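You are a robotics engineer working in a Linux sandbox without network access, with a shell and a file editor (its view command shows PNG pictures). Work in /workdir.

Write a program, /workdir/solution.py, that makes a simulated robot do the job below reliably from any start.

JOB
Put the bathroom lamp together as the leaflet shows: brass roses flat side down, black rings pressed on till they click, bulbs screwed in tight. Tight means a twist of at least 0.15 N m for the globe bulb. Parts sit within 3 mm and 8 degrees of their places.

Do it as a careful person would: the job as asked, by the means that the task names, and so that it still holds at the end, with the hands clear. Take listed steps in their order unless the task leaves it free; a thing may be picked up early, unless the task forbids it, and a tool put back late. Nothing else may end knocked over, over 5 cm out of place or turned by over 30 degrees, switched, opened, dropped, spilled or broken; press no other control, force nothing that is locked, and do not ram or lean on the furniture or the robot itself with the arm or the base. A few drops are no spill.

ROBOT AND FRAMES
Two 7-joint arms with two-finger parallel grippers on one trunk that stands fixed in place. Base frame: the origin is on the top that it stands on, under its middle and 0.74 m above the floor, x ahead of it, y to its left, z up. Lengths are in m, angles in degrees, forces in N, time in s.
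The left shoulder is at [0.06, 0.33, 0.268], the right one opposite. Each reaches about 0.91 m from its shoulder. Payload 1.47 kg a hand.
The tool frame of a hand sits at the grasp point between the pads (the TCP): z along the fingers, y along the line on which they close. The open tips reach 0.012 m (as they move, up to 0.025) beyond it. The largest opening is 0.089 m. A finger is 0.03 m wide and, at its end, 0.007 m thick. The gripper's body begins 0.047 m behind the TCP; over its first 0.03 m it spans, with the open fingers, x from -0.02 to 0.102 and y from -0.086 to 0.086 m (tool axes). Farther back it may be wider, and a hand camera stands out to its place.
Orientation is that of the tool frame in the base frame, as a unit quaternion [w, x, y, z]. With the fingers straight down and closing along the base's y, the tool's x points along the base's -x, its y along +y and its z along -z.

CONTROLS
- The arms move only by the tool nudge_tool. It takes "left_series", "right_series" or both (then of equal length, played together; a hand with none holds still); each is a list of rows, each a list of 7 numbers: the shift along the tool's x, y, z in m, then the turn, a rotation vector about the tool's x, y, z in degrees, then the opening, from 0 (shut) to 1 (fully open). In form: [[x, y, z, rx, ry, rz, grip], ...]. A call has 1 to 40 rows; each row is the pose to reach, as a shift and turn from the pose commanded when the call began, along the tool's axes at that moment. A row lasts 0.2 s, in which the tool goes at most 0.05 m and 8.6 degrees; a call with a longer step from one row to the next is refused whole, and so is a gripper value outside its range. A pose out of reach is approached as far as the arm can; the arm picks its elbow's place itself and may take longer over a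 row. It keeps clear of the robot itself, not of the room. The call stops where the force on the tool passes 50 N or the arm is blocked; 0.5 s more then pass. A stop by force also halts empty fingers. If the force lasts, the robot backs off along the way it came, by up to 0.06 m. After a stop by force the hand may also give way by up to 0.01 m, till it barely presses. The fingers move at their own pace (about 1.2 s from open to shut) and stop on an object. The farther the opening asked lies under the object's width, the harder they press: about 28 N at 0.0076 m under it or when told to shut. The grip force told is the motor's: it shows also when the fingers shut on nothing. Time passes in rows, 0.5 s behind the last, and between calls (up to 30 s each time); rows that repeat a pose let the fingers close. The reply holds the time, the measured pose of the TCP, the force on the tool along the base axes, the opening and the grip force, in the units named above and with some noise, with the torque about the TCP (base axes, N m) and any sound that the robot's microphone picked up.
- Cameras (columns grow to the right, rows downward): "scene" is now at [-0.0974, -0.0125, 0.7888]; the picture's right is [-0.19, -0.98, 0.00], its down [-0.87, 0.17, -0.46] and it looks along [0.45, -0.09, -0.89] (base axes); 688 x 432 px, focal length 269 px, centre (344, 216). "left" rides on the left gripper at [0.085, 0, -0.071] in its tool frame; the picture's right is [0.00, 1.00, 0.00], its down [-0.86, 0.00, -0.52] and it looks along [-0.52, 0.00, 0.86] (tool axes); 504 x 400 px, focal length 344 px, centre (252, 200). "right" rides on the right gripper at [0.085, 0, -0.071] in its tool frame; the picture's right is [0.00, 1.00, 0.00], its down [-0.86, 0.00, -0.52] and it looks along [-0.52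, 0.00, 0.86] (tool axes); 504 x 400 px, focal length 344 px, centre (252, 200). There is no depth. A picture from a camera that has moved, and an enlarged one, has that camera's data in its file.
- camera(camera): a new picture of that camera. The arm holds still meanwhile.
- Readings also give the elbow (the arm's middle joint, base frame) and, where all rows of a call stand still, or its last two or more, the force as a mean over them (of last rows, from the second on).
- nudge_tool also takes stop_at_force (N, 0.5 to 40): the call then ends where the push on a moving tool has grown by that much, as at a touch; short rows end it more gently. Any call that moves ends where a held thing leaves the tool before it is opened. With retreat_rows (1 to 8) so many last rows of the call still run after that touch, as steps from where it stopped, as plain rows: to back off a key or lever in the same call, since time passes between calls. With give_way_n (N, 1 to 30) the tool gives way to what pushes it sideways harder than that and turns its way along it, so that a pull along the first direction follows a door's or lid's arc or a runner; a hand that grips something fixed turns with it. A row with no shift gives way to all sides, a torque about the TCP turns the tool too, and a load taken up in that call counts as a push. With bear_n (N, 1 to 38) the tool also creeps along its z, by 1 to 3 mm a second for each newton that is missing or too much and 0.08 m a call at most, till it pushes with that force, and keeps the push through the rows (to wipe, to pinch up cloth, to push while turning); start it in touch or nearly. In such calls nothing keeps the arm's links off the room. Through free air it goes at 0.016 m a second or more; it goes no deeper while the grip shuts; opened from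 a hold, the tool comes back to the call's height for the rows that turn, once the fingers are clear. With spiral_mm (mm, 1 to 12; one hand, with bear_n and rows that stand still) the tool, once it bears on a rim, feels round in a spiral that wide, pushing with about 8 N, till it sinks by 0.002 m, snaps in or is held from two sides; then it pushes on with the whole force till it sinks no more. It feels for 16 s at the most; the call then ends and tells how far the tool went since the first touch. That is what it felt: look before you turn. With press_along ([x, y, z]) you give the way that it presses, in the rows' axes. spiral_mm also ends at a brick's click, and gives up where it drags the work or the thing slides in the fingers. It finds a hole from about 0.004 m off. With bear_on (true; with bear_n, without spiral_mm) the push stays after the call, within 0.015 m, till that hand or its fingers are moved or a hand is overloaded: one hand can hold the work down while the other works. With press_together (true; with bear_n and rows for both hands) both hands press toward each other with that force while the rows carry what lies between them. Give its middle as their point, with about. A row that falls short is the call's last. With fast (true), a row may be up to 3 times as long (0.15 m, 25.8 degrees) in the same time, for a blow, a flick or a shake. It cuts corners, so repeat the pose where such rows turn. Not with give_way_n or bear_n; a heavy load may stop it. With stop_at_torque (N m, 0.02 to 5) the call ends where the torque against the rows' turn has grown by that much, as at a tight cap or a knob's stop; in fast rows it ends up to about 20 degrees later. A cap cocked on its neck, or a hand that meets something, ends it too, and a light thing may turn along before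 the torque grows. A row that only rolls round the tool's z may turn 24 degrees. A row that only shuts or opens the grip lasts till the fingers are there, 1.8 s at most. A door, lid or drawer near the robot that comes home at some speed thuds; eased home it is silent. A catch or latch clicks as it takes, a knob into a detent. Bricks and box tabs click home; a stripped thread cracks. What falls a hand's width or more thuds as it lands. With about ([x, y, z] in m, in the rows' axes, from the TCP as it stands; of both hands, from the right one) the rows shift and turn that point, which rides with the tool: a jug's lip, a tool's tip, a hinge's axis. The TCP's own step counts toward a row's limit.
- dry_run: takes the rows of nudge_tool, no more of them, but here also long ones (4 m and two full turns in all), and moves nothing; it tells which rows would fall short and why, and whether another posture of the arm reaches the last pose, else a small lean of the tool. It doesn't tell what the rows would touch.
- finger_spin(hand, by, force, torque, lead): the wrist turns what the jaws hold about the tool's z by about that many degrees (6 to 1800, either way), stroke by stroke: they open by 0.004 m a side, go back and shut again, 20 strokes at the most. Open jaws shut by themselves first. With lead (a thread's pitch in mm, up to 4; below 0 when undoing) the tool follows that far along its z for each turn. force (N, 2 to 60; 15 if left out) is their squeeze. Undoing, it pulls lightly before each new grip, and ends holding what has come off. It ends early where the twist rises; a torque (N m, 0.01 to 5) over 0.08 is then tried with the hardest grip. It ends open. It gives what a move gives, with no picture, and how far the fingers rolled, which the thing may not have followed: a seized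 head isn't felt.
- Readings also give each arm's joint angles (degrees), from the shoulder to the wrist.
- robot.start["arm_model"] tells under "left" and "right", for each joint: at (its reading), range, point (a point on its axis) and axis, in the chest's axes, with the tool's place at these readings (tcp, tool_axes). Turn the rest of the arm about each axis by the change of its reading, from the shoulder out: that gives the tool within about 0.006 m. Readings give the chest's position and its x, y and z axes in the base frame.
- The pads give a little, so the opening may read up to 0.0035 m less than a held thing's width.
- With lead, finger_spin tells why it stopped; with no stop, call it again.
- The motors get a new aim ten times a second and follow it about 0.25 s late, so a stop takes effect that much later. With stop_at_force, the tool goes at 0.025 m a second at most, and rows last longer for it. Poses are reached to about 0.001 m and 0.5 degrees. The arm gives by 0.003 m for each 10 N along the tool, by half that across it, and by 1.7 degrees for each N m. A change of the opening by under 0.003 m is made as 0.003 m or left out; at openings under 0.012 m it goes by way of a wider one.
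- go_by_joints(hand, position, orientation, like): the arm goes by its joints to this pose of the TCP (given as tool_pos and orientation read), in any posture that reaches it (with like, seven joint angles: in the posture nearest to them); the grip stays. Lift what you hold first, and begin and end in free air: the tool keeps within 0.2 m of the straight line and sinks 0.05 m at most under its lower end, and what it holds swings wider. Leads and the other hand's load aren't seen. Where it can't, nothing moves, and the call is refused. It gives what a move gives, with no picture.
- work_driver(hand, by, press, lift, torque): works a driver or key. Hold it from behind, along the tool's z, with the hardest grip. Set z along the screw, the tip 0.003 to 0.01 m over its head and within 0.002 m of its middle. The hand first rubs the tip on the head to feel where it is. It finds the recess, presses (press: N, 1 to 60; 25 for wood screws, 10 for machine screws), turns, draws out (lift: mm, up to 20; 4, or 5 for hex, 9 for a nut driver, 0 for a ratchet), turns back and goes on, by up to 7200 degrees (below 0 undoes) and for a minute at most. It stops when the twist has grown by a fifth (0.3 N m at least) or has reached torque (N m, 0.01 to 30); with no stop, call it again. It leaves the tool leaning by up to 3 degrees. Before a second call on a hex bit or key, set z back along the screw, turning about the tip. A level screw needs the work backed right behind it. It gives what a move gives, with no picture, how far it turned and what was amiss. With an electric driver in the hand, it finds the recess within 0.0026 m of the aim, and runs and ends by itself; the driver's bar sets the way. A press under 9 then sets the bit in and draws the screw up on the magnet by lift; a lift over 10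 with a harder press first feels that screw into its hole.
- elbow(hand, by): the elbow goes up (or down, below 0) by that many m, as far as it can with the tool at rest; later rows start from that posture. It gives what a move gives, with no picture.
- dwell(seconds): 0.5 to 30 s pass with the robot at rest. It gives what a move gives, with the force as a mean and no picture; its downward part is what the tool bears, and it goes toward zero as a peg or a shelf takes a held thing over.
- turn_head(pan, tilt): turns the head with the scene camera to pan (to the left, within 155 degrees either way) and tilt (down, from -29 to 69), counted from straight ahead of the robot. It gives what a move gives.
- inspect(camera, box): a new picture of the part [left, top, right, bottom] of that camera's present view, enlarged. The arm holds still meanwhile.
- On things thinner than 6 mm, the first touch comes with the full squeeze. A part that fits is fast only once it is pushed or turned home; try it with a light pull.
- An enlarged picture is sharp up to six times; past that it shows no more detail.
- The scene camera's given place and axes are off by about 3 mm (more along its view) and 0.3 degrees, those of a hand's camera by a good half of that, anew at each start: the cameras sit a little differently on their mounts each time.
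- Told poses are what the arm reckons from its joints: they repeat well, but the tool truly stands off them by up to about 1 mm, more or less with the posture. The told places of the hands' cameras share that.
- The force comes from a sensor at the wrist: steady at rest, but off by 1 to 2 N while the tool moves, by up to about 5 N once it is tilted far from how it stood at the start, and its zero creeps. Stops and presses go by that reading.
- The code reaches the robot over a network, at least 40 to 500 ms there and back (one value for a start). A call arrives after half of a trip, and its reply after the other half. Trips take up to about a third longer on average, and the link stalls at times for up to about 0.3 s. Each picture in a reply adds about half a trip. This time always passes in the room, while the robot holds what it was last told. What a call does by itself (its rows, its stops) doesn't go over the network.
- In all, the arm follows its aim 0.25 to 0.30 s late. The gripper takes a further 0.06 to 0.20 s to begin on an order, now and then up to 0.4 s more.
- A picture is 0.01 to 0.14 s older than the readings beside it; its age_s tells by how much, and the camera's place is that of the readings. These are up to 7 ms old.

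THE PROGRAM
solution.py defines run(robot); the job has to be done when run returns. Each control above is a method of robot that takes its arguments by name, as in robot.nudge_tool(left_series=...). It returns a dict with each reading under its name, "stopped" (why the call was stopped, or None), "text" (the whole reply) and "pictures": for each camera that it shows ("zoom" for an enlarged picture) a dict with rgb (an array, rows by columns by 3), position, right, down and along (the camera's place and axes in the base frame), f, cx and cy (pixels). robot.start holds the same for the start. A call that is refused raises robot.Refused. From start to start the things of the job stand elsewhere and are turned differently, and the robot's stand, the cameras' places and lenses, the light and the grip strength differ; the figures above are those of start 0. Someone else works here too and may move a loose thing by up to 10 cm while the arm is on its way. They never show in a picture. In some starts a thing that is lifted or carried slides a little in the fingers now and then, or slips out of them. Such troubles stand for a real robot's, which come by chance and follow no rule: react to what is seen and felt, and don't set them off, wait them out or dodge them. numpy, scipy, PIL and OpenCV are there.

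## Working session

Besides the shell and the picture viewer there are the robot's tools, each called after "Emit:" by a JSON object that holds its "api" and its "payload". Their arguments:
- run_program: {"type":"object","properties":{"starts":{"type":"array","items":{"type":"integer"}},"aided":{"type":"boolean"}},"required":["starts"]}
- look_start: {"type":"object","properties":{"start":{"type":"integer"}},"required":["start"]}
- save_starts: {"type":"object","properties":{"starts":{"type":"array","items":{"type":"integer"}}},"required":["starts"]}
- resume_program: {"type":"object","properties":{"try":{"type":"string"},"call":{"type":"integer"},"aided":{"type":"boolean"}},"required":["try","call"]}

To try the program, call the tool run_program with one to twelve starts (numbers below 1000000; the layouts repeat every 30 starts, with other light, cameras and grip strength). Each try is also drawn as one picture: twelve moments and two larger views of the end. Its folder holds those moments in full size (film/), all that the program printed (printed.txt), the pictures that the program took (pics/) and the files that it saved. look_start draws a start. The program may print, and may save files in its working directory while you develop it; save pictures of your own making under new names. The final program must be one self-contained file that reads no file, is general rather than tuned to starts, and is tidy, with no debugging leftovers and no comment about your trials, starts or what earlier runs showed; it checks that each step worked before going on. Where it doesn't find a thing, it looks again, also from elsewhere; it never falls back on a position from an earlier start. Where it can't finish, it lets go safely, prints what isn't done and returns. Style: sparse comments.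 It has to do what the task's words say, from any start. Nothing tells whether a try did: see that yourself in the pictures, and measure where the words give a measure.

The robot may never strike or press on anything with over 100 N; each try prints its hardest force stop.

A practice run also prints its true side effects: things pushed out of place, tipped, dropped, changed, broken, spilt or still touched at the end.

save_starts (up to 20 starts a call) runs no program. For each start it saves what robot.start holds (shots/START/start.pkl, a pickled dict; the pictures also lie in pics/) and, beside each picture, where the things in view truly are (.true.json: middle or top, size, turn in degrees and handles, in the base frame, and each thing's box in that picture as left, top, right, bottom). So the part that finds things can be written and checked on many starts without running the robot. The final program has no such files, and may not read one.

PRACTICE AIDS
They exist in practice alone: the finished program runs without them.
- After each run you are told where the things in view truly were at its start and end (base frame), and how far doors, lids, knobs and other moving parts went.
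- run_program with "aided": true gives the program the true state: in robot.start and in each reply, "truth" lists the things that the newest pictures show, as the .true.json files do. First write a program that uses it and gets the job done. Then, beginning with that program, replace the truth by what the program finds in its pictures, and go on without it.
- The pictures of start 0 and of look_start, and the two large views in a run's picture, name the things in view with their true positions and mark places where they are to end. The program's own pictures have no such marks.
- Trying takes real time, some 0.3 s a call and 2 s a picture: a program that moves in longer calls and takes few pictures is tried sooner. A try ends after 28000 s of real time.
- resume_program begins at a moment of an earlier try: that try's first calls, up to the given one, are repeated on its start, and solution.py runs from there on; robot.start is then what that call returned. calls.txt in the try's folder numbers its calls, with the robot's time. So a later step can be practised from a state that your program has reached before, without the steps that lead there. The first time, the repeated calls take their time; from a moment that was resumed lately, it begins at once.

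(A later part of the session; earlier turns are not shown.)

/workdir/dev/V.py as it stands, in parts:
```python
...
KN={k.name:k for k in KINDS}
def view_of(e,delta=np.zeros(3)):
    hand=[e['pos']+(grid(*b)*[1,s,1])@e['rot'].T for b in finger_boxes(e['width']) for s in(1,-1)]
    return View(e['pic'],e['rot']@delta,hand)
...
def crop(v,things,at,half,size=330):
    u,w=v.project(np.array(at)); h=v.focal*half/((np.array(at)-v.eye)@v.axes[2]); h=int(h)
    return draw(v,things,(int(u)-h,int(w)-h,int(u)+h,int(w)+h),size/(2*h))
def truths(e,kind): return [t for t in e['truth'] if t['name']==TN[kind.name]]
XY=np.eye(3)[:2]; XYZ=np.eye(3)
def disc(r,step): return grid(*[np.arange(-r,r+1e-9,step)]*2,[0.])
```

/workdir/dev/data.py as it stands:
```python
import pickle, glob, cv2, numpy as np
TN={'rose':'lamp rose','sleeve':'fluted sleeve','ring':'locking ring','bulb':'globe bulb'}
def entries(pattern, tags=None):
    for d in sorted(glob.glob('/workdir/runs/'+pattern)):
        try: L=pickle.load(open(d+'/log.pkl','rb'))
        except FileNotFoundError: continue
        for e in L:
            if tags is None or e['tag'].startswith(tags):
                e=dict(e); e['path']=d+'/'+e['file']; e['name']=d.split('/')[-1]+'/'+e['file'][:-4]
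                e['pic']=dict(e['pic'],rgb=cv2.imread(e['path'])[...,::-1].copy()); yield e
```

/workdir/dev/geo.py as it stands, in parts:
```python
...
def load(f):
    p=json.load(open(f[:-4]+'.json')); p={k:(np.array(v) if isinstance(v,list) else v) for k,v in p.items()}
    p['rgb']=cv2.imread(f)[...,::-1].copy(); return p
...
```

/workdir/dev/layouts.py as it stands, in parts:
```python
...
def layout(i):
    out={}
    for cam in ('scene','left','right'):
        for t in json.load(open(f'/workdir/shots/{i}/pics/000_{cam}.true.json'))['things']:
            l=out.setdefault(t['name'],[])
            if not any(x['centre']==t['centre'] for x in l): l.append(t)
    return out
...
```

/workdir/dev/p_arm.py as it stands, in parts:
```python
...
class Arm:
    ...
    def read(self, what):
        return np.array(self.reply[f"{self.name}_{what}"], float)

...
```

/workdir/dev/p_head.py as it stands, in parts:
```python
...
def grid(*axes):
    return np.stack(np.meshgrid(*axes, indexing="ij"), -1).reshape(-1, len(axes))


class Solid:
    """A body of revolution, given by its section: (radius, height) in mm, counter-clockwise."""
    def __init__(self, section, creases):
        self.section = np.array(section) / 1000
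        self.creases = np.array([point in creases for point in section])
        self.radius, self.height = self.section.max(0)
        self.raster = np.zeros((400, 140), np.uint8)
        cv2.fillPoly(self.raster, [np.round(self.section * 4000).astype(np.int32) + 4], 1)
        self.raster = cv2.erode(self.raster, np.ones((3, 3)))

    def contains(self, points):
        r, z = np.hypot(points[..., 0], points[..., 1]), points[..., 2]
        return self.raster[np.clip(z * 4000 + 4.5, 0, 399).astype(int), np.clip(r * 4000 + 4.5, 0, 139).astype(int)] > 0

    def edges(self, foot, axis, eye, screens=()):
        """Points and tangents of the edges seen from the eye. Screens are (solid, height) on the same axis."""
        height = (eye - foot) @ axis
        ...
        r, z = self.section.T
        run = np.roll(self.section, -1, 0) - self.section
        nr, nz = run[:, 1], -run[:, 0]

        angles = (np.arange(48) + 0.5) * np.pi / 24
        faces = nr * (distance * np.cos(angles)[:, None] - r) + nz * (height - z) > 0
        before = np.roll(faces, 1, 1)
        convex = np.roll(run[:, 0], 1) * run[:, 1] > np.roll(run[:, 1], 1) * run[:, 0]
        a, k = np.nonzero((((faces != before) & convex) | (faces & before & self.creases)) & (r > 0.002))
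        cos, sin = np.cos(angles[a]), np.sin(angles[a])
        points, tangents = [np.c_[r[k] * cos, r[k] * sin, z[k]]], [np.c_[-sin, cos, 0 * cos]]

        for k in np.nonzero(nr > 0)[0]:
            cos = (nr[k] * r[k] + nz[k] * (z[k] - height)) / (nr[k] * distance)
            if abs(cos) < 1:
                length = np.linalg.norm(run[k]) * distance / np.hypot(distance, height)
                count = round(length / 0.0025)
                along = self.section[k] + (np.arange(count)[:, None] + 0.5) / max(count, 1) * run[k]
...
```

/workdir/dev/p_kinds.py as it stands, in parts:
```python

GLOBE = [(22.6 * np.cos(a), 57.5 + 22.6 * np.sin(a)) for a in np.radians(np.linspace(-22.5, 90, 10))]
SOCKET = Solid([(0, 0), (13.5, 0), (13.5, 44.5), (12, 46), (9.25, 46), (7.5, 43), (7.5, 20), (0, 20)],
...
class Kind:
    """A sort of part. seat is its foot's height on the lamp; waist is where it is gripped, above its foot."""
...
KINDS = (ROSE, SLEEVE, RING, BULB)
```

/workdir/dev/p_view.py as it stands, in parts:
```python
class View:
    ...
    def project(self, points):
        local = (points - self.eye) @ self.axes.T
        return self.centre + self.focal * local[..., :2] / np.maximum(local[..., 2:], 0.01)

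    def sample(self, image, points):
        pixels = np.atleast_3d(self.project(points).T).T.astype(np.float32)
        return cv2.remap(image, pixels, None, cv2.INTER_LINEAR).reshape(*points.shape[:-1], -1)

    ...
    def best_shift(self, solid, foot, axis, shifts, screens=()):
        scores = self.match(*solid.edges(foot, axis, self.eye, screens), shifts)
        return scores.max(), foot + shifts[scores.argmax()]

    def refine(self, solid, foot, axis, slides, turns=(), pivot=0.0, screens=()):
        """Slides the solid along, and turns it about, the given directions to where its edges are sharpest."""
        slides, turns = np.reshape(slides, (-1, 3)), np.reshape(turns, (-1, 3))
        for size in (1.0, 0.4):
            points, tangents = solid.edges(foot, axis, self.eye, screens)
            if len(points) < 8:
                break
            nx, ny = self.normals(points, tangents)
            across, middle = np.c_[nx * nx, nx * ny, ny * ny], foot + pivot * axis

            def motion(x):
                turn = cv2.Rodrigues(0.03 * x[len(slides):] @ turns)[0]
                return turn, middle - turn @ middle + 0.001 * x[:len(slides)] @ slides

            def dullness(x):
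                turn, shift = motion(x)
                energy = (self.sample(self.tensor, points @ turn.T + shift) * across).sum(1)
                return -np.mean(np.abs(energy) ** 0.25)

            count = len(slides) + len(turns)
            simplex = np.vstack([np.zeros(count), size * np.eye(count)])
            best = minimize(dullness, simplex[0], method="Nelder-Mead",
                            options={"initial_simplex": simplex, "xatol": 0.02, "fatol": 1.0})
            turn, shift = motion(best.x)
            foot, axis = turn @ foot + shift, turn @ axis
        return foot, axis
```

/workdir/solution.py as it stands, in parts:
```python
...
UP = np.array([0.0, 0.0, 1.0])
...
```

```bash
cd /workdir/dev && python3 - <<'E'
s=open('p_kinds.py').read()
a=s.index('ROSE = '); b=s.index('KINDS =')
s=s[:a]+'''ROSE = Kind("rose", Solid([(15.6, 0), (26, 0), (26, 7.3), (25.6, 9.1), (24.4, 10.9), (22.7, 12.2), (19.8, 13),
                           (14.2, 13), (14.3, 2.1)], creases=[(15.6, 0), (26, 0), (14.2, 13)]),
            seat=0.024, waist=0.005, depth=0.0075, squeeze=0.008)
SLEEVE = Kind("sleeve", Solid([(15.5, 0), (18.8, 0), (18.8, 26), (15.5, 26)],
                              creases=[(15.5, 0), (18.8, 0), (18.8, 26), (15.5, 26)]),
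              seat=0.037, waist=0.013, depth=0.009, squeeze=0.008)
RING = Kind("ring", Solid([(15.5, 0), (20, 0), (20, 9.5), (19.1, 10.3), (11.2, 10.3), (10.8, 5.5), (14.5, 4.5)],
                          creases=[(15.5, 0), (20, 0), (19.1, 10.3), (11.2, 10.3)]),
            seat=0.064, waist=0.005, depth=0.0035, squeeze=0.008)
BULB = Kind("bulb", Solid([(0, 0), (3.4, 0), (6.8, 1.7), (6.8, 19.2), (10.5, 29), (15, 38), *GLOBE],
                          creases=[(6.8, 19.2)]),
            seat=0.0505, waist=0.0575, depth=0.0156, squeeze=0.005)
'''+s[b:]
s=s.replace("np.linspace(-22.5, 90, 10)","np.linspace(-30, 90, 9)")
open('p_kinds.py','w').write(s)
s=open('p_view.py').read()
s=s.replace('''    def refine(self''','''    def shows(self, point, margin=0):
        pixel = self.project(point)
        return np.all(pixel > -margin) and np.all(pixel < np.array(self.open.shape[::-1]) + margin)

    def sweep(self, solid, axis, height, least):
        """All places on the table where the solid, with its foot at this height, matches at least so well."""
        found, shifts = [], grid(*[np.arange(-0.025, 0.0251, 0.0025)] * 2, [0.0])
        for tile in grid(np.arange(0.05, 0.7, 0.05), np.arange(-0.65, 0.66, 0.05), [height]):
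            if self.shows(tile + 0.7 * solid.height * axis, 10):
                score, foot = self.best_shift(solid, tile, axis, shifts)
                if score > least:
                    found.append((score, foot))
        return found

    def refine(self''')
open('p_view.py','w').write(s)
s=open('V.py').read()
s+='''
def shot_entries(idx):
    import json
    for i in idx:
        st=pickle.load(open(f'/workdir/shots/{i}/start.pkl','rb'))
        for cam in('left','right'):
            w,x,y,z=st[cam+'_orientation']
            yield dict(name=f'shot{i}{cam}',pic=st['pictures'][cam],pos=np.array(st[cam+'_tool_pos']),rot=Rotation.from_quat([x,y,z,w]).as_matrix(),width=st[cam+'_width'],truth=[t for l in __import__('layouts').layout(i).values() for t in l],tag='survey')
'''
open('V.py','w').write(s)
E
cat > t4.py <<'E'
from V import *
import time, itertools
rec=[]
t0=time.time(); n=0
for e in itertools.chain((e for e in entries('0[12]*','survey') if int(e['file'][1:4])<3),shot_entries(range(0,40,2))):
    v=view_of(e); n+=1
    for k in KINDS:
        T=[np.array(t['centre'][:2]) for t in truths(e,k)]
        c=[]
        for s,f in sorted(v.sweep(k.solid,UP,0.004,0.35),key=lambda x:-x[0]):
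            if any(np.linalg.norm(f-g)<0.02 for g in c): continue
            c.append(f); f,_=v.refine(k.solid,f,UP,XY); s=v.score(k.solid,f,UP)
            d=min([np.linalg.norm(f[:2]-t) for t in T]+[1])
            other=[t['name'] for t in e['truth'] if t['name'] in TN.values() and np.linalg.norm(f[:2]-t['centre'][:2])<0.05]
            a=np.arange(24)*np.pi/12; r={'rose':.02,'sleeve':.017,'ring':.016,'bulb':.012}[k.name]
            col=np.median(v.sample(v.rgb,f+np.c_[r*np.cos(a),r*np.sin(a),0*a+(k.height if k is not BULB else .0575)]),0)
            rec.append((k.name,e['name'],s,d,other,f,col,crop(v,[],f+k.waist*UP,0.04,80)))
print(n,(time.time()-t0)/n)
pickle.dump(rec,open('rec.pkl','wb'))
for k in KINDS:
    t=np.array([r[2] for r in rec if r[0]==k.name and r[3]<0.01]); f=sorted([r for r in rec if r[0]==k.name and r[3]>=0.01],key=lambda r:-r[2])
    print(k.name,len(t),np.percentile(t,[0,5,20,50,90]).round(2),'false',len(f),[(round(r[2],2),r[4][0][-6:] if r[4] else '') for r in f[:10]])
    C=np.array([r[6] for r in rec if r[0]==k.name and r[3]<0.01 and r[2]>0.55]); print('  R',np.percentile(C[:,0],[0,5,50,95,100]).round(),'B/R',np.percentile(C[:,2]/C[:,0],[0,5,50,95,100]).round(2))
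E
python3 t4.py
```

```text
64 2.644057258963585
rose 73 [0.34 0.52 0.88 0.91 0.95] false 335 [(np.float64(0.78), 'sleeve'), (np.float64(0.78), 'sleeve'), (np.float64(0.78), 'sleeve'), (np.float64(0.76), 'sleeve'), (np.float64(0.76), 'sleeve'), (np.float64(0.75), 'sleeve'), (np.float64(0.75), 'sleeve'), (np.float64(0.75), 'sleeve'), (np.float64(0.74), 'sleeve'), (np.float64(0.73), 'sleeve')]
  R [138. 148. 192. 226. 233.] B/R [0.24 0.27 0.35 0.51 0.55]
sleeve 61 [0.44 0.54 0.83 0.86 0.92] false 337 [(np.float64(0.88), 'p rose'), (np.float64(0.88), 'p rose'), (np.float64(0.87), 'p rose'), (np.float64(0.87), 'p rose'), (np.float64(0.87), 'p rose'), (np.float64(0.87), 'p rose'), (np.float64(0.86), 'p rose'), (np.float64(0.85), 'p rose'), (np.float64(0.85), 'p rose'), (np.float64(0.85), 'p rose')]
  R [220. 234. 255. 255. 255.] B/R [0.74 0.86 0.95 0.99 0.99]
ring 69 [0.38 0.5  0.81 0.84 0.88] false 400 [(np.float64(0.83), 'sleeve'), (np.float64(0.81), 'sleeve'), (np.float64(0.8), 'p rose'), (np.float64(0.8), 'sleeve'), (np.float64(0.79), 'p rose'), (np.float64(0.79), 'p rose'), (np.float64(0.79), 'p rose'), (np.float64(0.78), 'sleeve'), (np.float64(0.78), 'p rose'), (np.float64(0.77), 'p rose')]
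  R [ 32.  40.  74. 113. 126.] B/R [0.8  0.84 0.92 0.97 1.15]
bulb 49 [0.42 0.52 0.64 0.74 0.98] false 397 [(np.float64(0.97), 'p rose'), (np.float64(0.96), 'p rose'), (np.float64(0.96), 'p rose'), (np.float64(0.96), 'p rose'), (np.float64(0.94), 'p rose'), (np.float64(0.94), 'p rose'), (np.float64(0.93), 'p rose'), (np.float64(0.93), 'p rose'), (np.float64(0.92), 'p rose'), (np.float64(0.92), 'p rose')]
  R [  0. 176. 243. 255. 255.] B/R [nan nan nan nan nan]/workdir/dev/t4.py:23: RuntimeWarning: invalid value encountered in divide
  C=np.array([r[6] for r in rec if r[0]==k.name and r[3]<0.01 and r[2]>0.55]); print('  R',np.percentile(C[:,0],[0,5,50,95,100]).round(),'B/R',np.percentile(C[:,2]/C[:,0],[0,5,50,95,100]).round(2))
```

```bash
cd /workdir/dev && python3 - <<'E'
s=open('p_head.py').read()
s=s.replace("""        self.raster = cv2.erode(self.raster, np.ones((3, 3)))
""","""        self.raster = cv2.erode(self.raster, np.ones((3, 3)))
        inner = grid(*[np.arange(-0.0255, 0.026, 0.003)] * 2, np.arange(0.002, self.height, self.height / 7))
        self.body = inner[self.contains(inner)]

    def placed(self, foot, axis):
        \"\"\"Points all through the solid.\"\"\"
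        return foot + Rotation.align_vectors([axis], [UP])[0].apply(self.body)
""")
s=s.replace("""        a, k = np.nonzero((((faces != before) & convex) | (faces & before & self.creases)) & (r > 0.002))
""","""        spaced = np.arange(48)[:, None] % np.ceil(0.014 / (r + 1e-6)) == 0
        a, k = np.nonzero((((faces != before) & convex) | (faces & before & self.creases)) & spaced & (r > 0))
""")
open('p_head.py','w').write(s)
E
cat > t5.py <<'E'
from V import *
import itertools
C={k.name:[] for k in KINDS}
for e in itertools.chain(entries('0[12]*',('survey','pick','lying','flipped_')),shot_entries(range(40))):
    v=view_of(e)
    for k in KINDS:
        for t in truths(e,k):
            if t['tilt']>5 or t['centre'][2]>0.047 or t['foot_top_z'][0]>.01: continue
            f=np.array([*t['centre'][:2],t['foot_top_z'][0]])
            if not v.shows(f): continue
            s,f=v.best_shift(k.solid,f,UP,disc(.004,.001)); B=k.solid.placed(f,UP)
            if s<0.6 or v.sample(v.open,B).mean()<.95: continue
            c=v.sample(v.rgb,B).astype(float)+8; C[k.name].append(np.percentile(np.c_[c[:,0],c[:,1]/c[:,0],c[:,2]/c[:,0]],[15,50,85],axis=0))
for k,c in C.items():
    c=np.array(c); print(k,len(c),len(KN[k].solid.body))
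    for j,n in enumerate(('R','G/R','B/R')): print('  ',n,'p15',np.percentile(c[:,0,j],[0,5,50]).round(2),'med',np.percentile(c[:,1,j],[0,5,50,95,100]).round(2),'p85',np.percentile(c[:,2,j],[50,95,100]).round(2))
E
python3 t5.py
```

```text
rose 122 880
   R p15 [ 57.85 109.05 136.  ] med [149.   153.15 193.5  221.95 230.  ] p85 [261. 263. 263.]
   G/R p15 [0.69 0.71 0.74] med [0.72 0.76 0.82 0.87 0.91] p85 [0.98 1.   1.01]
   B/R p15 [0.23 0.26 0.28] med [0.29 0.33 0.41 0.53 0.56] p85 [0.79 0.94 0.95]
sleeve 128 224
   R p15 [ 68.9   86.   124.45] med [111.   131.85 170.5  248.48 263.  ] p85 [261.55 263.   263.  ]
   G/R p15 [0.78 0.85 0.88] med [0.85 0.9  0.94 0.99 1.  ] p85 [0.99 1.   1.01]
   B/R p15 [0.48 0.6  0.66] med [0.59 0.74 0.81 0.95 0.98] p85 [0.93 1.   1.  ]
ring 151 488
   R p15 [14. 31. 67.] med [ 43.  52.  84. 120. 138.] p85 [ 90.   139.5  155.95]
   G/R p15 [0.88 0.91 0.95] med [0.9  0.92 0.97 0.99 1.07] p85 [1.   1.05 1.12]
   B/R p15 [0.81 0.85 0.92] med [0.83 0.86 0.94 0.98 1.14] p85 [1.02 1.14 1.27]
bulb 86 540
   R p15 [139.   174.68 239.  ] med [187.   199.25 257.5  263.   263.  ] p85 [262. 263. 263.]
   G/R p15 [0.91 0.94 0.96] med [0.93 0.95 0.99 1.   1.03] p85 [1.   1.01 1.04]
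   B/R p15 [0.8  0.84 0.91] med [0.84 0.89 0.94 1.   1.04] p85 [0.97 1.   1.07]
```

```bash
cd /workdir; ls; ls dev runs; wc -l dev/*.py; cat dev/p_head.py dev/p_kinds.py
```

```text
dev
pics
runs
shots
solution.py
start0
dev:
V.py
a.png
b.png
data.py
e1.py
e10.py
e2.py
e3.py
e4.py
e5.py
e6.py
e7.py
e8.py
e9.py
geo.py
harness.py
layouts.py
lib0.py
m0.png
m12.png
m18.png
m24.png
m30.png
m6.png
mont.py
p_arm.py
p_eyes_truth.py
p_head.py
p_job.py
p_kinds.py
p_room.py
p_view.py
rec.pkl
survey.py
survey.txt
t1.py
t2.py
t3.py
t4.py
t5.py

runs:
002_start1
004_start7
005_start0
006_start17
007_start17
008_start17
009_start17
010_start17
012_start6
013_start18
014_start18
015_start18
016_start18
017_start18
018_start18
018_start22
018_start29
018_start3
019_start17
020_start17
   31 dev/V.py
   10 dev/data.py
   25 dev/e1.py
   21 dev/e10.py
   15 dev/e2.py
   42 dev/e3.py
   49 dev/e4.py
   16 dev/e5.py
   19 dev/e6.py
   25 dev/e7.py
   34 dev/e8.py
   42 dev/e9.py
   20 dev/geo.py
   10 dev/harness.py
   20 dev/layouts.py
   47 dev/lib0.py
   10 dev/mont.py
  146 dev/p_arm.py
   58 dev/p_eyes_truth.py
  100 dev/p_head.py
  273 dev/p_job.py
   39 dev/p_kinds.py
   77 dev/p_room.py
   89 dev/p_view.py
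   18 dev/survey.py
   22 dev/t1.py
   22 dev/t2.py
   48 dev/t3.py
   23 dev/t4.py
   16 dev/t5.py
 1367 total
"""Assembles the bathroom lamp in the leaflet's order: roses, sleeves, locking rings, bulbs.

Everything is located with the hand cameras, by fitting the outlines of the round parts.
"""
from dataclasses import dataclass, field
from itertools import islice

import cv2
import numpy as np
from scipy.optimize import minimize
from scipy.spatial.transform import Rotation

UP = np.array([0.0, 0.0, 1.0])
FULL_OPENING = 0.0888
CAMERA_MOUNT = np.array([0.085, 0.0, -0.071])
TABLE, TRAY_FLOOR, BAR_TOP, SOCKET_TOP = 0.0, 0.005, 0.024, 0.070
SOCKET_PITCH = 0.110
LEAFLET_WIDTH, LEAFLET_HEIGHT, LEAFLET_LEAN = 0.42, 0.265, np.radians(27)


class Trouble(Exception):
    pass


def unit(vector):
    return vector / (np.linalg.norm(vector, axis=-1, keepdims=True) + 1e-12)


def turn_about(axis, degrees):
    return Rotation.from_euler(axis, degrees, degrees=True).as_matrix()


def direction(tilt, heading):
    return turn_about("z", heading) @ turn_about("y", tilt) @ UP


def tilt_of(axis):
    return np.degrees(np.arccos(np.clip(axis[2], -1, 1)))


def grid(*axes):
    return np.stack(np.meshgrid(*axes, indexing="ij"), -1).reshape(-1, len(axes))


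class Solid:
    """A body of revolution, given by its section: (radius, height) in mm, counter-clockwise."""

    def __init__(self, section, creases):
        self.section = np.array(section) / 1000
        self.creases = np.array([point in creases for point in section])
        self.radius, self.height = self.section.max(0)
        self.raster = np.zeros((400, 140), np.uint8)
        cv2.fillPoly(self.raster, [np.round(self.section * 4000).astype(np.int32) + 4], 1)
        self.raster = cv2.erode(self.raster, np.ones((3, 3)))
        inner = grid(*[np.arange(-0.0255, 0.026, 0.003)] * 2, np.arange(0.002, self.height, self.height / 7))
        self.body = inner[self.contains(inner)]

    def placed(self, foot, axis):
        """Points all through the solid."""
        return foot + Rotation.align_vectors([axis], [UP])[0].apply(self.body)

    def contains(self, points):
        r, z = np.hypot(points[..., 0], points[..., 1]), points[..., 2]
        return self.raster[np.clip(z * 4000 + 4.5, 0, 399).astype(int), np.clip(r * 4000 + 4.5, 0, 139).astype(int)] > 0

    def edges(self, foot, axis, eye, screens=()):
        """Points and tangents of the edges seen from the eye. Screens are (solid, height) on the same axis."""
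        height = (eye - foot) @ axis
        out = eye - foot - height * axis
        distance = np.linalg.norm(out) + 1e-9
        frame = np.array([out / distance, np.cross(axis, out / distance), axis])
        r, z = self.section.T
        run = np.roll(self.section, -1, 0) - self.section
        nr, nz = run[:, 1], -run[:, 0]

        angles = (np.arange(48) + 0.5) * np.pi / 24
        faces = nr * (distance * np.cos(angles)[:, None] - r) + nz * (height - z) > 0
        before = np.roll(faces, 1, 1)
        convex = np.roll(run[:, 0], 1) * run[:, 1] > np.roll(run[:, 1], 1) * run[:, 0]
        spaced = np.arange(48)[:, None] % np.ceil(0.014 / (r + 1e-6)) == 0
        a, k = np.nonzero((((faces != before) & convex) | (faces & before & self.creases)) & spaced & (r > 0))
        cos, sin = np.cos(angles[a]), np.sin(angles[a])
        points, tangents = [np.c_[r[k] * cos, r[k] * sin, z[k]]], [np.c_[-sin, cos, 0 * cos]]

        for k in np.nonzero(nr > 0)[0]:
            cos = (nr[k] * r[k] + nz[k] * (z[k] - height)) / (nr[k] * distance)
            if abs(cos) < 1:
                length = np.linalg.norm(run[k]) * distance / np.hypot(distance, height)
                count = round(length / 0.0025)
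                along = self.section[k] + (np.arange(count)[:, None] + 0.5) / max(count, 1) * run[k]
                for sin in np.sqrt(1 - cos ** 2) * np.array([1, -1]):
                    spread = np.array([[cos, sin, 0], [0, 0, 1]])
                    points.append(along @ spread)
                    tangents.append(np.tile(unit(run[k]) @ spread, (count, 1)))

        points, tangents = np.vstack(points), np.vstack(tangents)
        rays = points + np.arange(0.001, 0.07, 0.002)[:, None, None] * unit([distance, 0, height] - points)
        seen = ~np.any([solid.contains(rays - rise * UP).any(0) for solid, rise in ((self, 0), *screens)], 0)
        return foot + points[seen] @ frame, tangents[seen] @ frame


GLOBE = [(22.6 * np.cos(a), 57.5 + 22.6 * np.sin(a)) for a in np.radians(np.linspace(-30, 90, 9))]
SOCKET = Solid([(0, 0), (13.5, 0), (13.5, 44.5), (12, 46), (9.25, 46), (7.5, 43), (7.5, 20), (0, 20)],
               creases=[(9.25, 46)])


@dataclass(frozen=True, eq=False)
class Kind:
    """A sort of part. seat is its foot's height on the lamp; waist is where it is gripped, above its foot."""
    name: str
    solid: Solid
    seat: float
    waist: float
    depth: float
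    squeeze: float

    @property
    def radius(self):
        return self.solid.radius

    @property
    def height(self):
        return self.solid.height


ROSE = Kind("rose", Solid([(15.6, 0), (26, 0), (26, 7.3), (25.6, 9.1), (24.4, 10.9), (22.7, 12.2), (19.8, 13),
                           (14.2, 13), (14.3, 2.1)], creases=[(15.6, 0), (26, 0), (14.2, 13)]),
            seat=0.024, waist=0.005, depth=0.0075, squeeze=0.008)
SLEEVE = Kind("sleeve", Solid([(15.5, 0), (18.8, 0), (18.8, 26), (15.5, 26)],
                              creases=[(15.5, 0), (18.8, 0), (18.8, 26), (15.5, 26)]),
              seat=0.037, waist=0.013, depth=0.009, squeeze=0.008)
RING = Kind("ring", Solid([(15.5, 0), (20, 0), (20, 9.5), (19.1, 10.3), (11.2, 10.3), (10.8, 5.5), (14.5, 4.5)],
                          creases=[(15.5, 0), (20, 0), (19.1, 10.3), (11.2, 10.3)]),
            seat=0.064, waist=0.005, depth=0.0035, squeeze=0.008)
BULB = Kind("bulb", Solid([(0, 0), (3.4, 0), (6.8, 1.7), (6.8, 19.2), (10.5, 29), (15, 38), *GLOBE],
                          creases=[(6.8, 19.2)]),
            seat=0.0505, waist=0.0575, depth=0.0156, squeeze=0.005)
KINDS = (ROSE, SLEEVE, RING, BULB)
```

```bash
cd /workdir; cat dev/p_arm.py dev/p_view.py
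```

```text
def tip_reach(width):
    """How far the fingertips reach past the TCP at this opening."""
    side = 0.0355 - (FULL_OPENING - width) / 2
    return np.sqrt(0.055 ** 2 - side ** 2) - 0.030


def finger_boxes(opening):
    """Boxes (x, y, z spans in the tool frame) that hold one finger and its knuckle."""
    tip, pad = tip_reach(opening), opening / 2
    return [((-0.016, 0.016), (pad, pad + 0.011), (tip - 0.045, tip)),
            ((-0.016, 0.016), (pad, pad + 0.034), (tip - 0.07, tip - 0.045))]


@dataclass
class Pose:
    """A TCP place with the fingers down, leaning about the closing axis (positive: camera up)."""
    pos: np.ndarray
    yaw: float
    lean: float = 0.0
    roll: float = 0.0

    @property
    def angles(self):
        return np.array([self.yaw, self.lean, self.roll])

    @property
    def rot(self):
        return Rotation.from_euler("ZYZ", self.angles + [0, 180, 0], degrees=True).as_matrix()

    def shifted(self, by):
        return Pose(self.pos + by, *self.angles)

    def at_height(self, z):
        return self.shifted((z - self.pos[2]) * UP)

    def towards(self, other, part):
        return Pose(self.pos + part * (other.pos - self.pos), *(self.angles + part * (other.angles - self.angles)))


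class Arm:
    def __init__(self, robot, name):
        self.robot, self.name = robot, name
        self.side = 1 if name == "left" else -1
        self.shoulder = np.array([0.06, 0.33 * self.side])
        self.mount_error = np.zeros(3)
        self.reply = robot.start
        self.opening = FULL_OPENING
        self.hold = None
        self.snapped = False
        self.sync_with_wrist()

    def read(self, what):
        return np.array(self.reply[f"{self.name}_{what}"], float)

    def measured(self):
        w, x, y, z = self.read("orientation")
        return self.read("tool_pos"), Rotation.from_quat([x, y, z, w]).as_matrix()

    def resync(self):
        pos, self.rot = self.measured()
        rot = self.rot @ turn_about("z", -self.pose.roll)
        yaw = np.degrees(np.arctan2(-rot[0, 1], rot[1, 1]))
        yaw += 360 * round((self.pose.yaw - yaw) / 360)
        self.pose = Pose(pos, yaw, np.degrees(np.arctan2(rot[2, 0], -rot[2, 2])), self.pose.roll)

    def sync_with_wrist(self):
        """Counts the yaw's whole turns from the last joint, so that no later move winds it past its stop."""
        pos = self.read("tool_pos")
        self.pose = Pose(pos, self.bearing(pos)[0] + self.side * (self.read("joint angles")[6] + 180))
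        self.resync()

    def bearing(self, place):
        """The direction (degrees) and distance of a place from the shoulder."""
        dx, dy = place[:2] - self.shoulder
        return np.degrees(np.arctan2(dy, dx)), np.hypot(dx, dy)

    def row(self, pose):
        shift = self.rot.T @ (pose.pos - self.pose.pos)
        turn = Rotation.from_matrix(self.rot.T @ pose.rot).as_rotvec(degrees=True)
        return [float(v) for v in (*shift, *turn, np.clip(self.opening / FULL_OPENING, 0, 1))]

    def steps(self, path, step, turn=8.0):
        poses, last = [], self.pose
        for goal in path:
            angle = np.abs(goal.angles - last.angles).sum()
            count = int(np.ceil(max(np.linalg.norm(goal.pos - last.pos) / step, angle / turn, 1)))
            poses += [last.towards(goal, k / count) for k in range(1, count + 1)]
            last = goal
        return poses

    def move(self, *path, step=0.04, hold=0, **options):
        """Follows the path; tells whether its end was reached without a stop."""
        poses = self.steps(path, step) + [path[-1]] * hold
        while poses:
            count = 1
            while count < min(len(poses), 40) and np.abs(poses[count].angles - self.pose.angles).sum() < 150:
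                count += 1
            batch, poses = poses[:count], poses[count:]
            self.reply = self.robot.nudge_tool(**{f"{self.name}_series": [self.row(p) for p in batch]}, **options)
            self.snapped |= "snap" in self.reply["text"]
            if not self.arrived(batch[-1]):
                if 'by as much as was asked' not in self.reply['text']: note('  !!', self.read('joint angles'), [l[:200] for l in self.reply['text'].split('\n') if not l.startswith(('left_','right_','chest','clock'))])  #dev
                return False
        return True

    def arrived(self, goal):
        self.pose, self.rot = goal, goal.rot
        pos, rot = self.measured()
        give = 0.0005 * np.linalg.norm(self.read("ft_force"))
        miss = np.linalg.norm(pos - goal.pos) - give
        twist = np.degrees(Rotation.from_matrix(rot.T @ goal.rot).magnitude())
        if self.reply["stopped"] or miss > 0.0025 or twist > 1.5:
            self.resync()
        return not self.reply["stopped"] and miss < 0.008 and twist < 4

    def can_follow(self, *path):
        rows = [self.row(p) for p in self.steps(path, 0.1, 24.0)][:40]
        return "every row is in reach" in self.robot.dry_run(**{f"{self.name}_series": rows})["text"]

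    def grip(self, opening):
        self.opening = opening
        return self.move(self.pose)

    def spin(self, **options):
        self.reply = self.robot.finger_spin(hand=self.name, **options)
        self.opening = float(self.read("width"))
        self.sync_with_wrist()
        return self.reply["stopped"]

    def straighten(self):
        """Brings the elbow back over the arm; out to the side it runs the shoulder into its stop."""
        if abs(self.read("joint angles")[2]) > 15:
            self.reply = self.robot.elbow(hand=self.name, by=0.3)
            self.resync()

    def swing_to(self, pose):
        """Goes there by the joints, in the plain elbow-up posture."""
        bearing, _ = self.bearing(pose.pos)
        like = [-self.side * bearing, -35, 0, 130, 0, 80, self.side * (pose.yaw - bearing) - 180]
        x, y, z, w = Rotation.from_matrix(pose.rot).as_quat()
        self.reply = self.robot.go_by_joints(hand=self.name, position=[float(v) for v in pose.pos],
                                             orientation=[float(v) for v in (w, x, y, z)],
                                             like=[float(v) for v in like])
        return self.arrived(pose)

class View:
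    """A hand camera's picture, prepared for matching outlines against its colour edges."""

    def __init__(self, picture, shift, hand):
        self.rgb = picture["rgb"]
        self.eye = np.array(picture["position"]) + shift
        self.axes = np.array([picture["right"], picture["down"], picture["along"]])
        self.focal, self.centre = picture["f"], np.array([picture["cx"], picture["cy"]]) - 0.5
        self.open = np.ones(self.rgb.shape[:2], np.uint8)
        for corners in hand:
            cv2.fillConvexPoly(self.open, cv2.convexHull(np.round(self.project(corners)).astype(np.int32)), 0)
        self.open[[0, -1]] = self.open[:, [0, -1]] = 0

        levels, around = (cv2.GaussianBlur(self.rgb.astype(np.float32), (0, 0), sigma) for sigma in (0.9, 4.0))
        gx, gy = (cv2.Sobel(levels, -1, dx, 1 - dx, scale=0.125) / (around + 25) for dx in (1, 0))
        xx, yy, xy = (gx * gx).sum(2), (gy * gy).sum(2), (gx * gy).sum(2)
        self.tensor = np.dstack([xx, 2 * xy, yy]) * self.open[..., None]
        self.field = np.dstack([xx - yy, 2 * xy]) * (self.open / (xx + yy + 0.03 ** 2))[..., None].astype(np.float32)

    def project(self, points):
        local = (points - self.eye) @ self.axes.T
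        return self.centre + self.focal * local[..., :2] / np.maximum(local[..., 2:], 0.01)

    def sample(self, image, points):
        pixels = np.atleast_3d(self.project(points).T).T.astype(np.float32)
        return cv2.remap(image, pixels, None, cv2.INTER_LINEAR).reshape(*points.shape[:-1], -1)

    def normals(self, points, tangents):
        du, dv = unit(self.project(points + 1e-4 * tangents) - self.project(points)).T
        return -dv, du

    def match(self, points, tangents, shifts=np.zeros((1, 3))):
        """For each shift, how well these edges agree in direction with the picture's (1 at best)."""
        if len(points) < 8:
            return np.zeros(len(shifts))
        nx, ny = self.normals(points, tangents)
        moved = points + shifts[:, None]
        agreement = (self.sample(self.field, moved) * np.c_[nx * nx - ny * ny, 2 * nx * ny]).sum((1, 2))
        return agreement / np.maximum(self.sample(self.open, moved).sum((1, 2)), 0.8 * len(points))

    def score(self, solid, foot, axis, screens=()):
        return self.match(*solid.edges(foot, axis, self.eye, screens))[0]

    def best_shift(self, solid, foot, axis, shifts, screens=()):
        scores = self.match(*solid.edges(foot, axis, self.eye, screens), shifts)
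        return scores.max(), foot + shifts[scores.argmax()]

    def shows(self, point, margin=0):
        pixel = self.project(point)
        return np.all(pixel > -margin) and np.all(pixel < np.array(self.open.shape[::-1]) + margin)

    def sweep(self, solid, axis, height, least):
        """All places on the table where the solid, with its foot at this height, matches at least so well."""
        found, shifts = [], grid(*[np.arange(-0.025, 0.0251, 0.0025)] * 2, [0.0])
        for tile in grid(np.arange(0.05, 0.7, 0.05), np.arange(-0.65, 0.66, 0.05), [height]):
            if self.shows(tile + 0.7 * solid.height * axis, 10):
                score, foot = self.best_shift(solid, tile, axis, shifts)
                if score > least:
                    found.append((score, foot))
        return found

    def refine(self, solid, foot, axis, slides, turns=(), pivot=0.0, screens=()):
        """Slides the solid along, and turns it about, the given directions to where its edges are sharpest."""
        slides, turns = np.reshape(slides, (-1, 3)), np.reshape(turns, (-1, 3))
        for size in (1.0, 0.4):
            points, tangents = solid.edges(foot, axis, self.eye, screens)
            if len(points) < 8:
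                break
            nx, ny = self.normals(points, tangents)
            across, middle = np.c_[nx * nx, nx * ny, ny * ny], foot + pivot * axis

            def motion(x):
                turn = cv2.Rodrigues(0.03 * x[len(slides):] @ turns)[0]
                return turn, middle - turn @ middle + 0.001 * x[:len(slides)] @ slides

            def dullness(x):
                turn, shift = motion(x)
                energy = (self.sample(self.tensor, points @ turn.T + shift) * across).sum(1)
                return -np.mean(np.abs(energy) ** 0.25)

            count = len(slides) + len(turns)
            simplex = np.vstack([np.zeros(count), size * np.eye(count)])
            best = minimize(dullness, simplex[0], method="Nelder-Mead",
                            options={"initial_simplex": simplex, "xatol": 0.02, "fatol": 1.0})
            turn, shift = motion(best.x)
            foot, axis = turn @ foot + shift, turn @ axis
        return foot, axis
```

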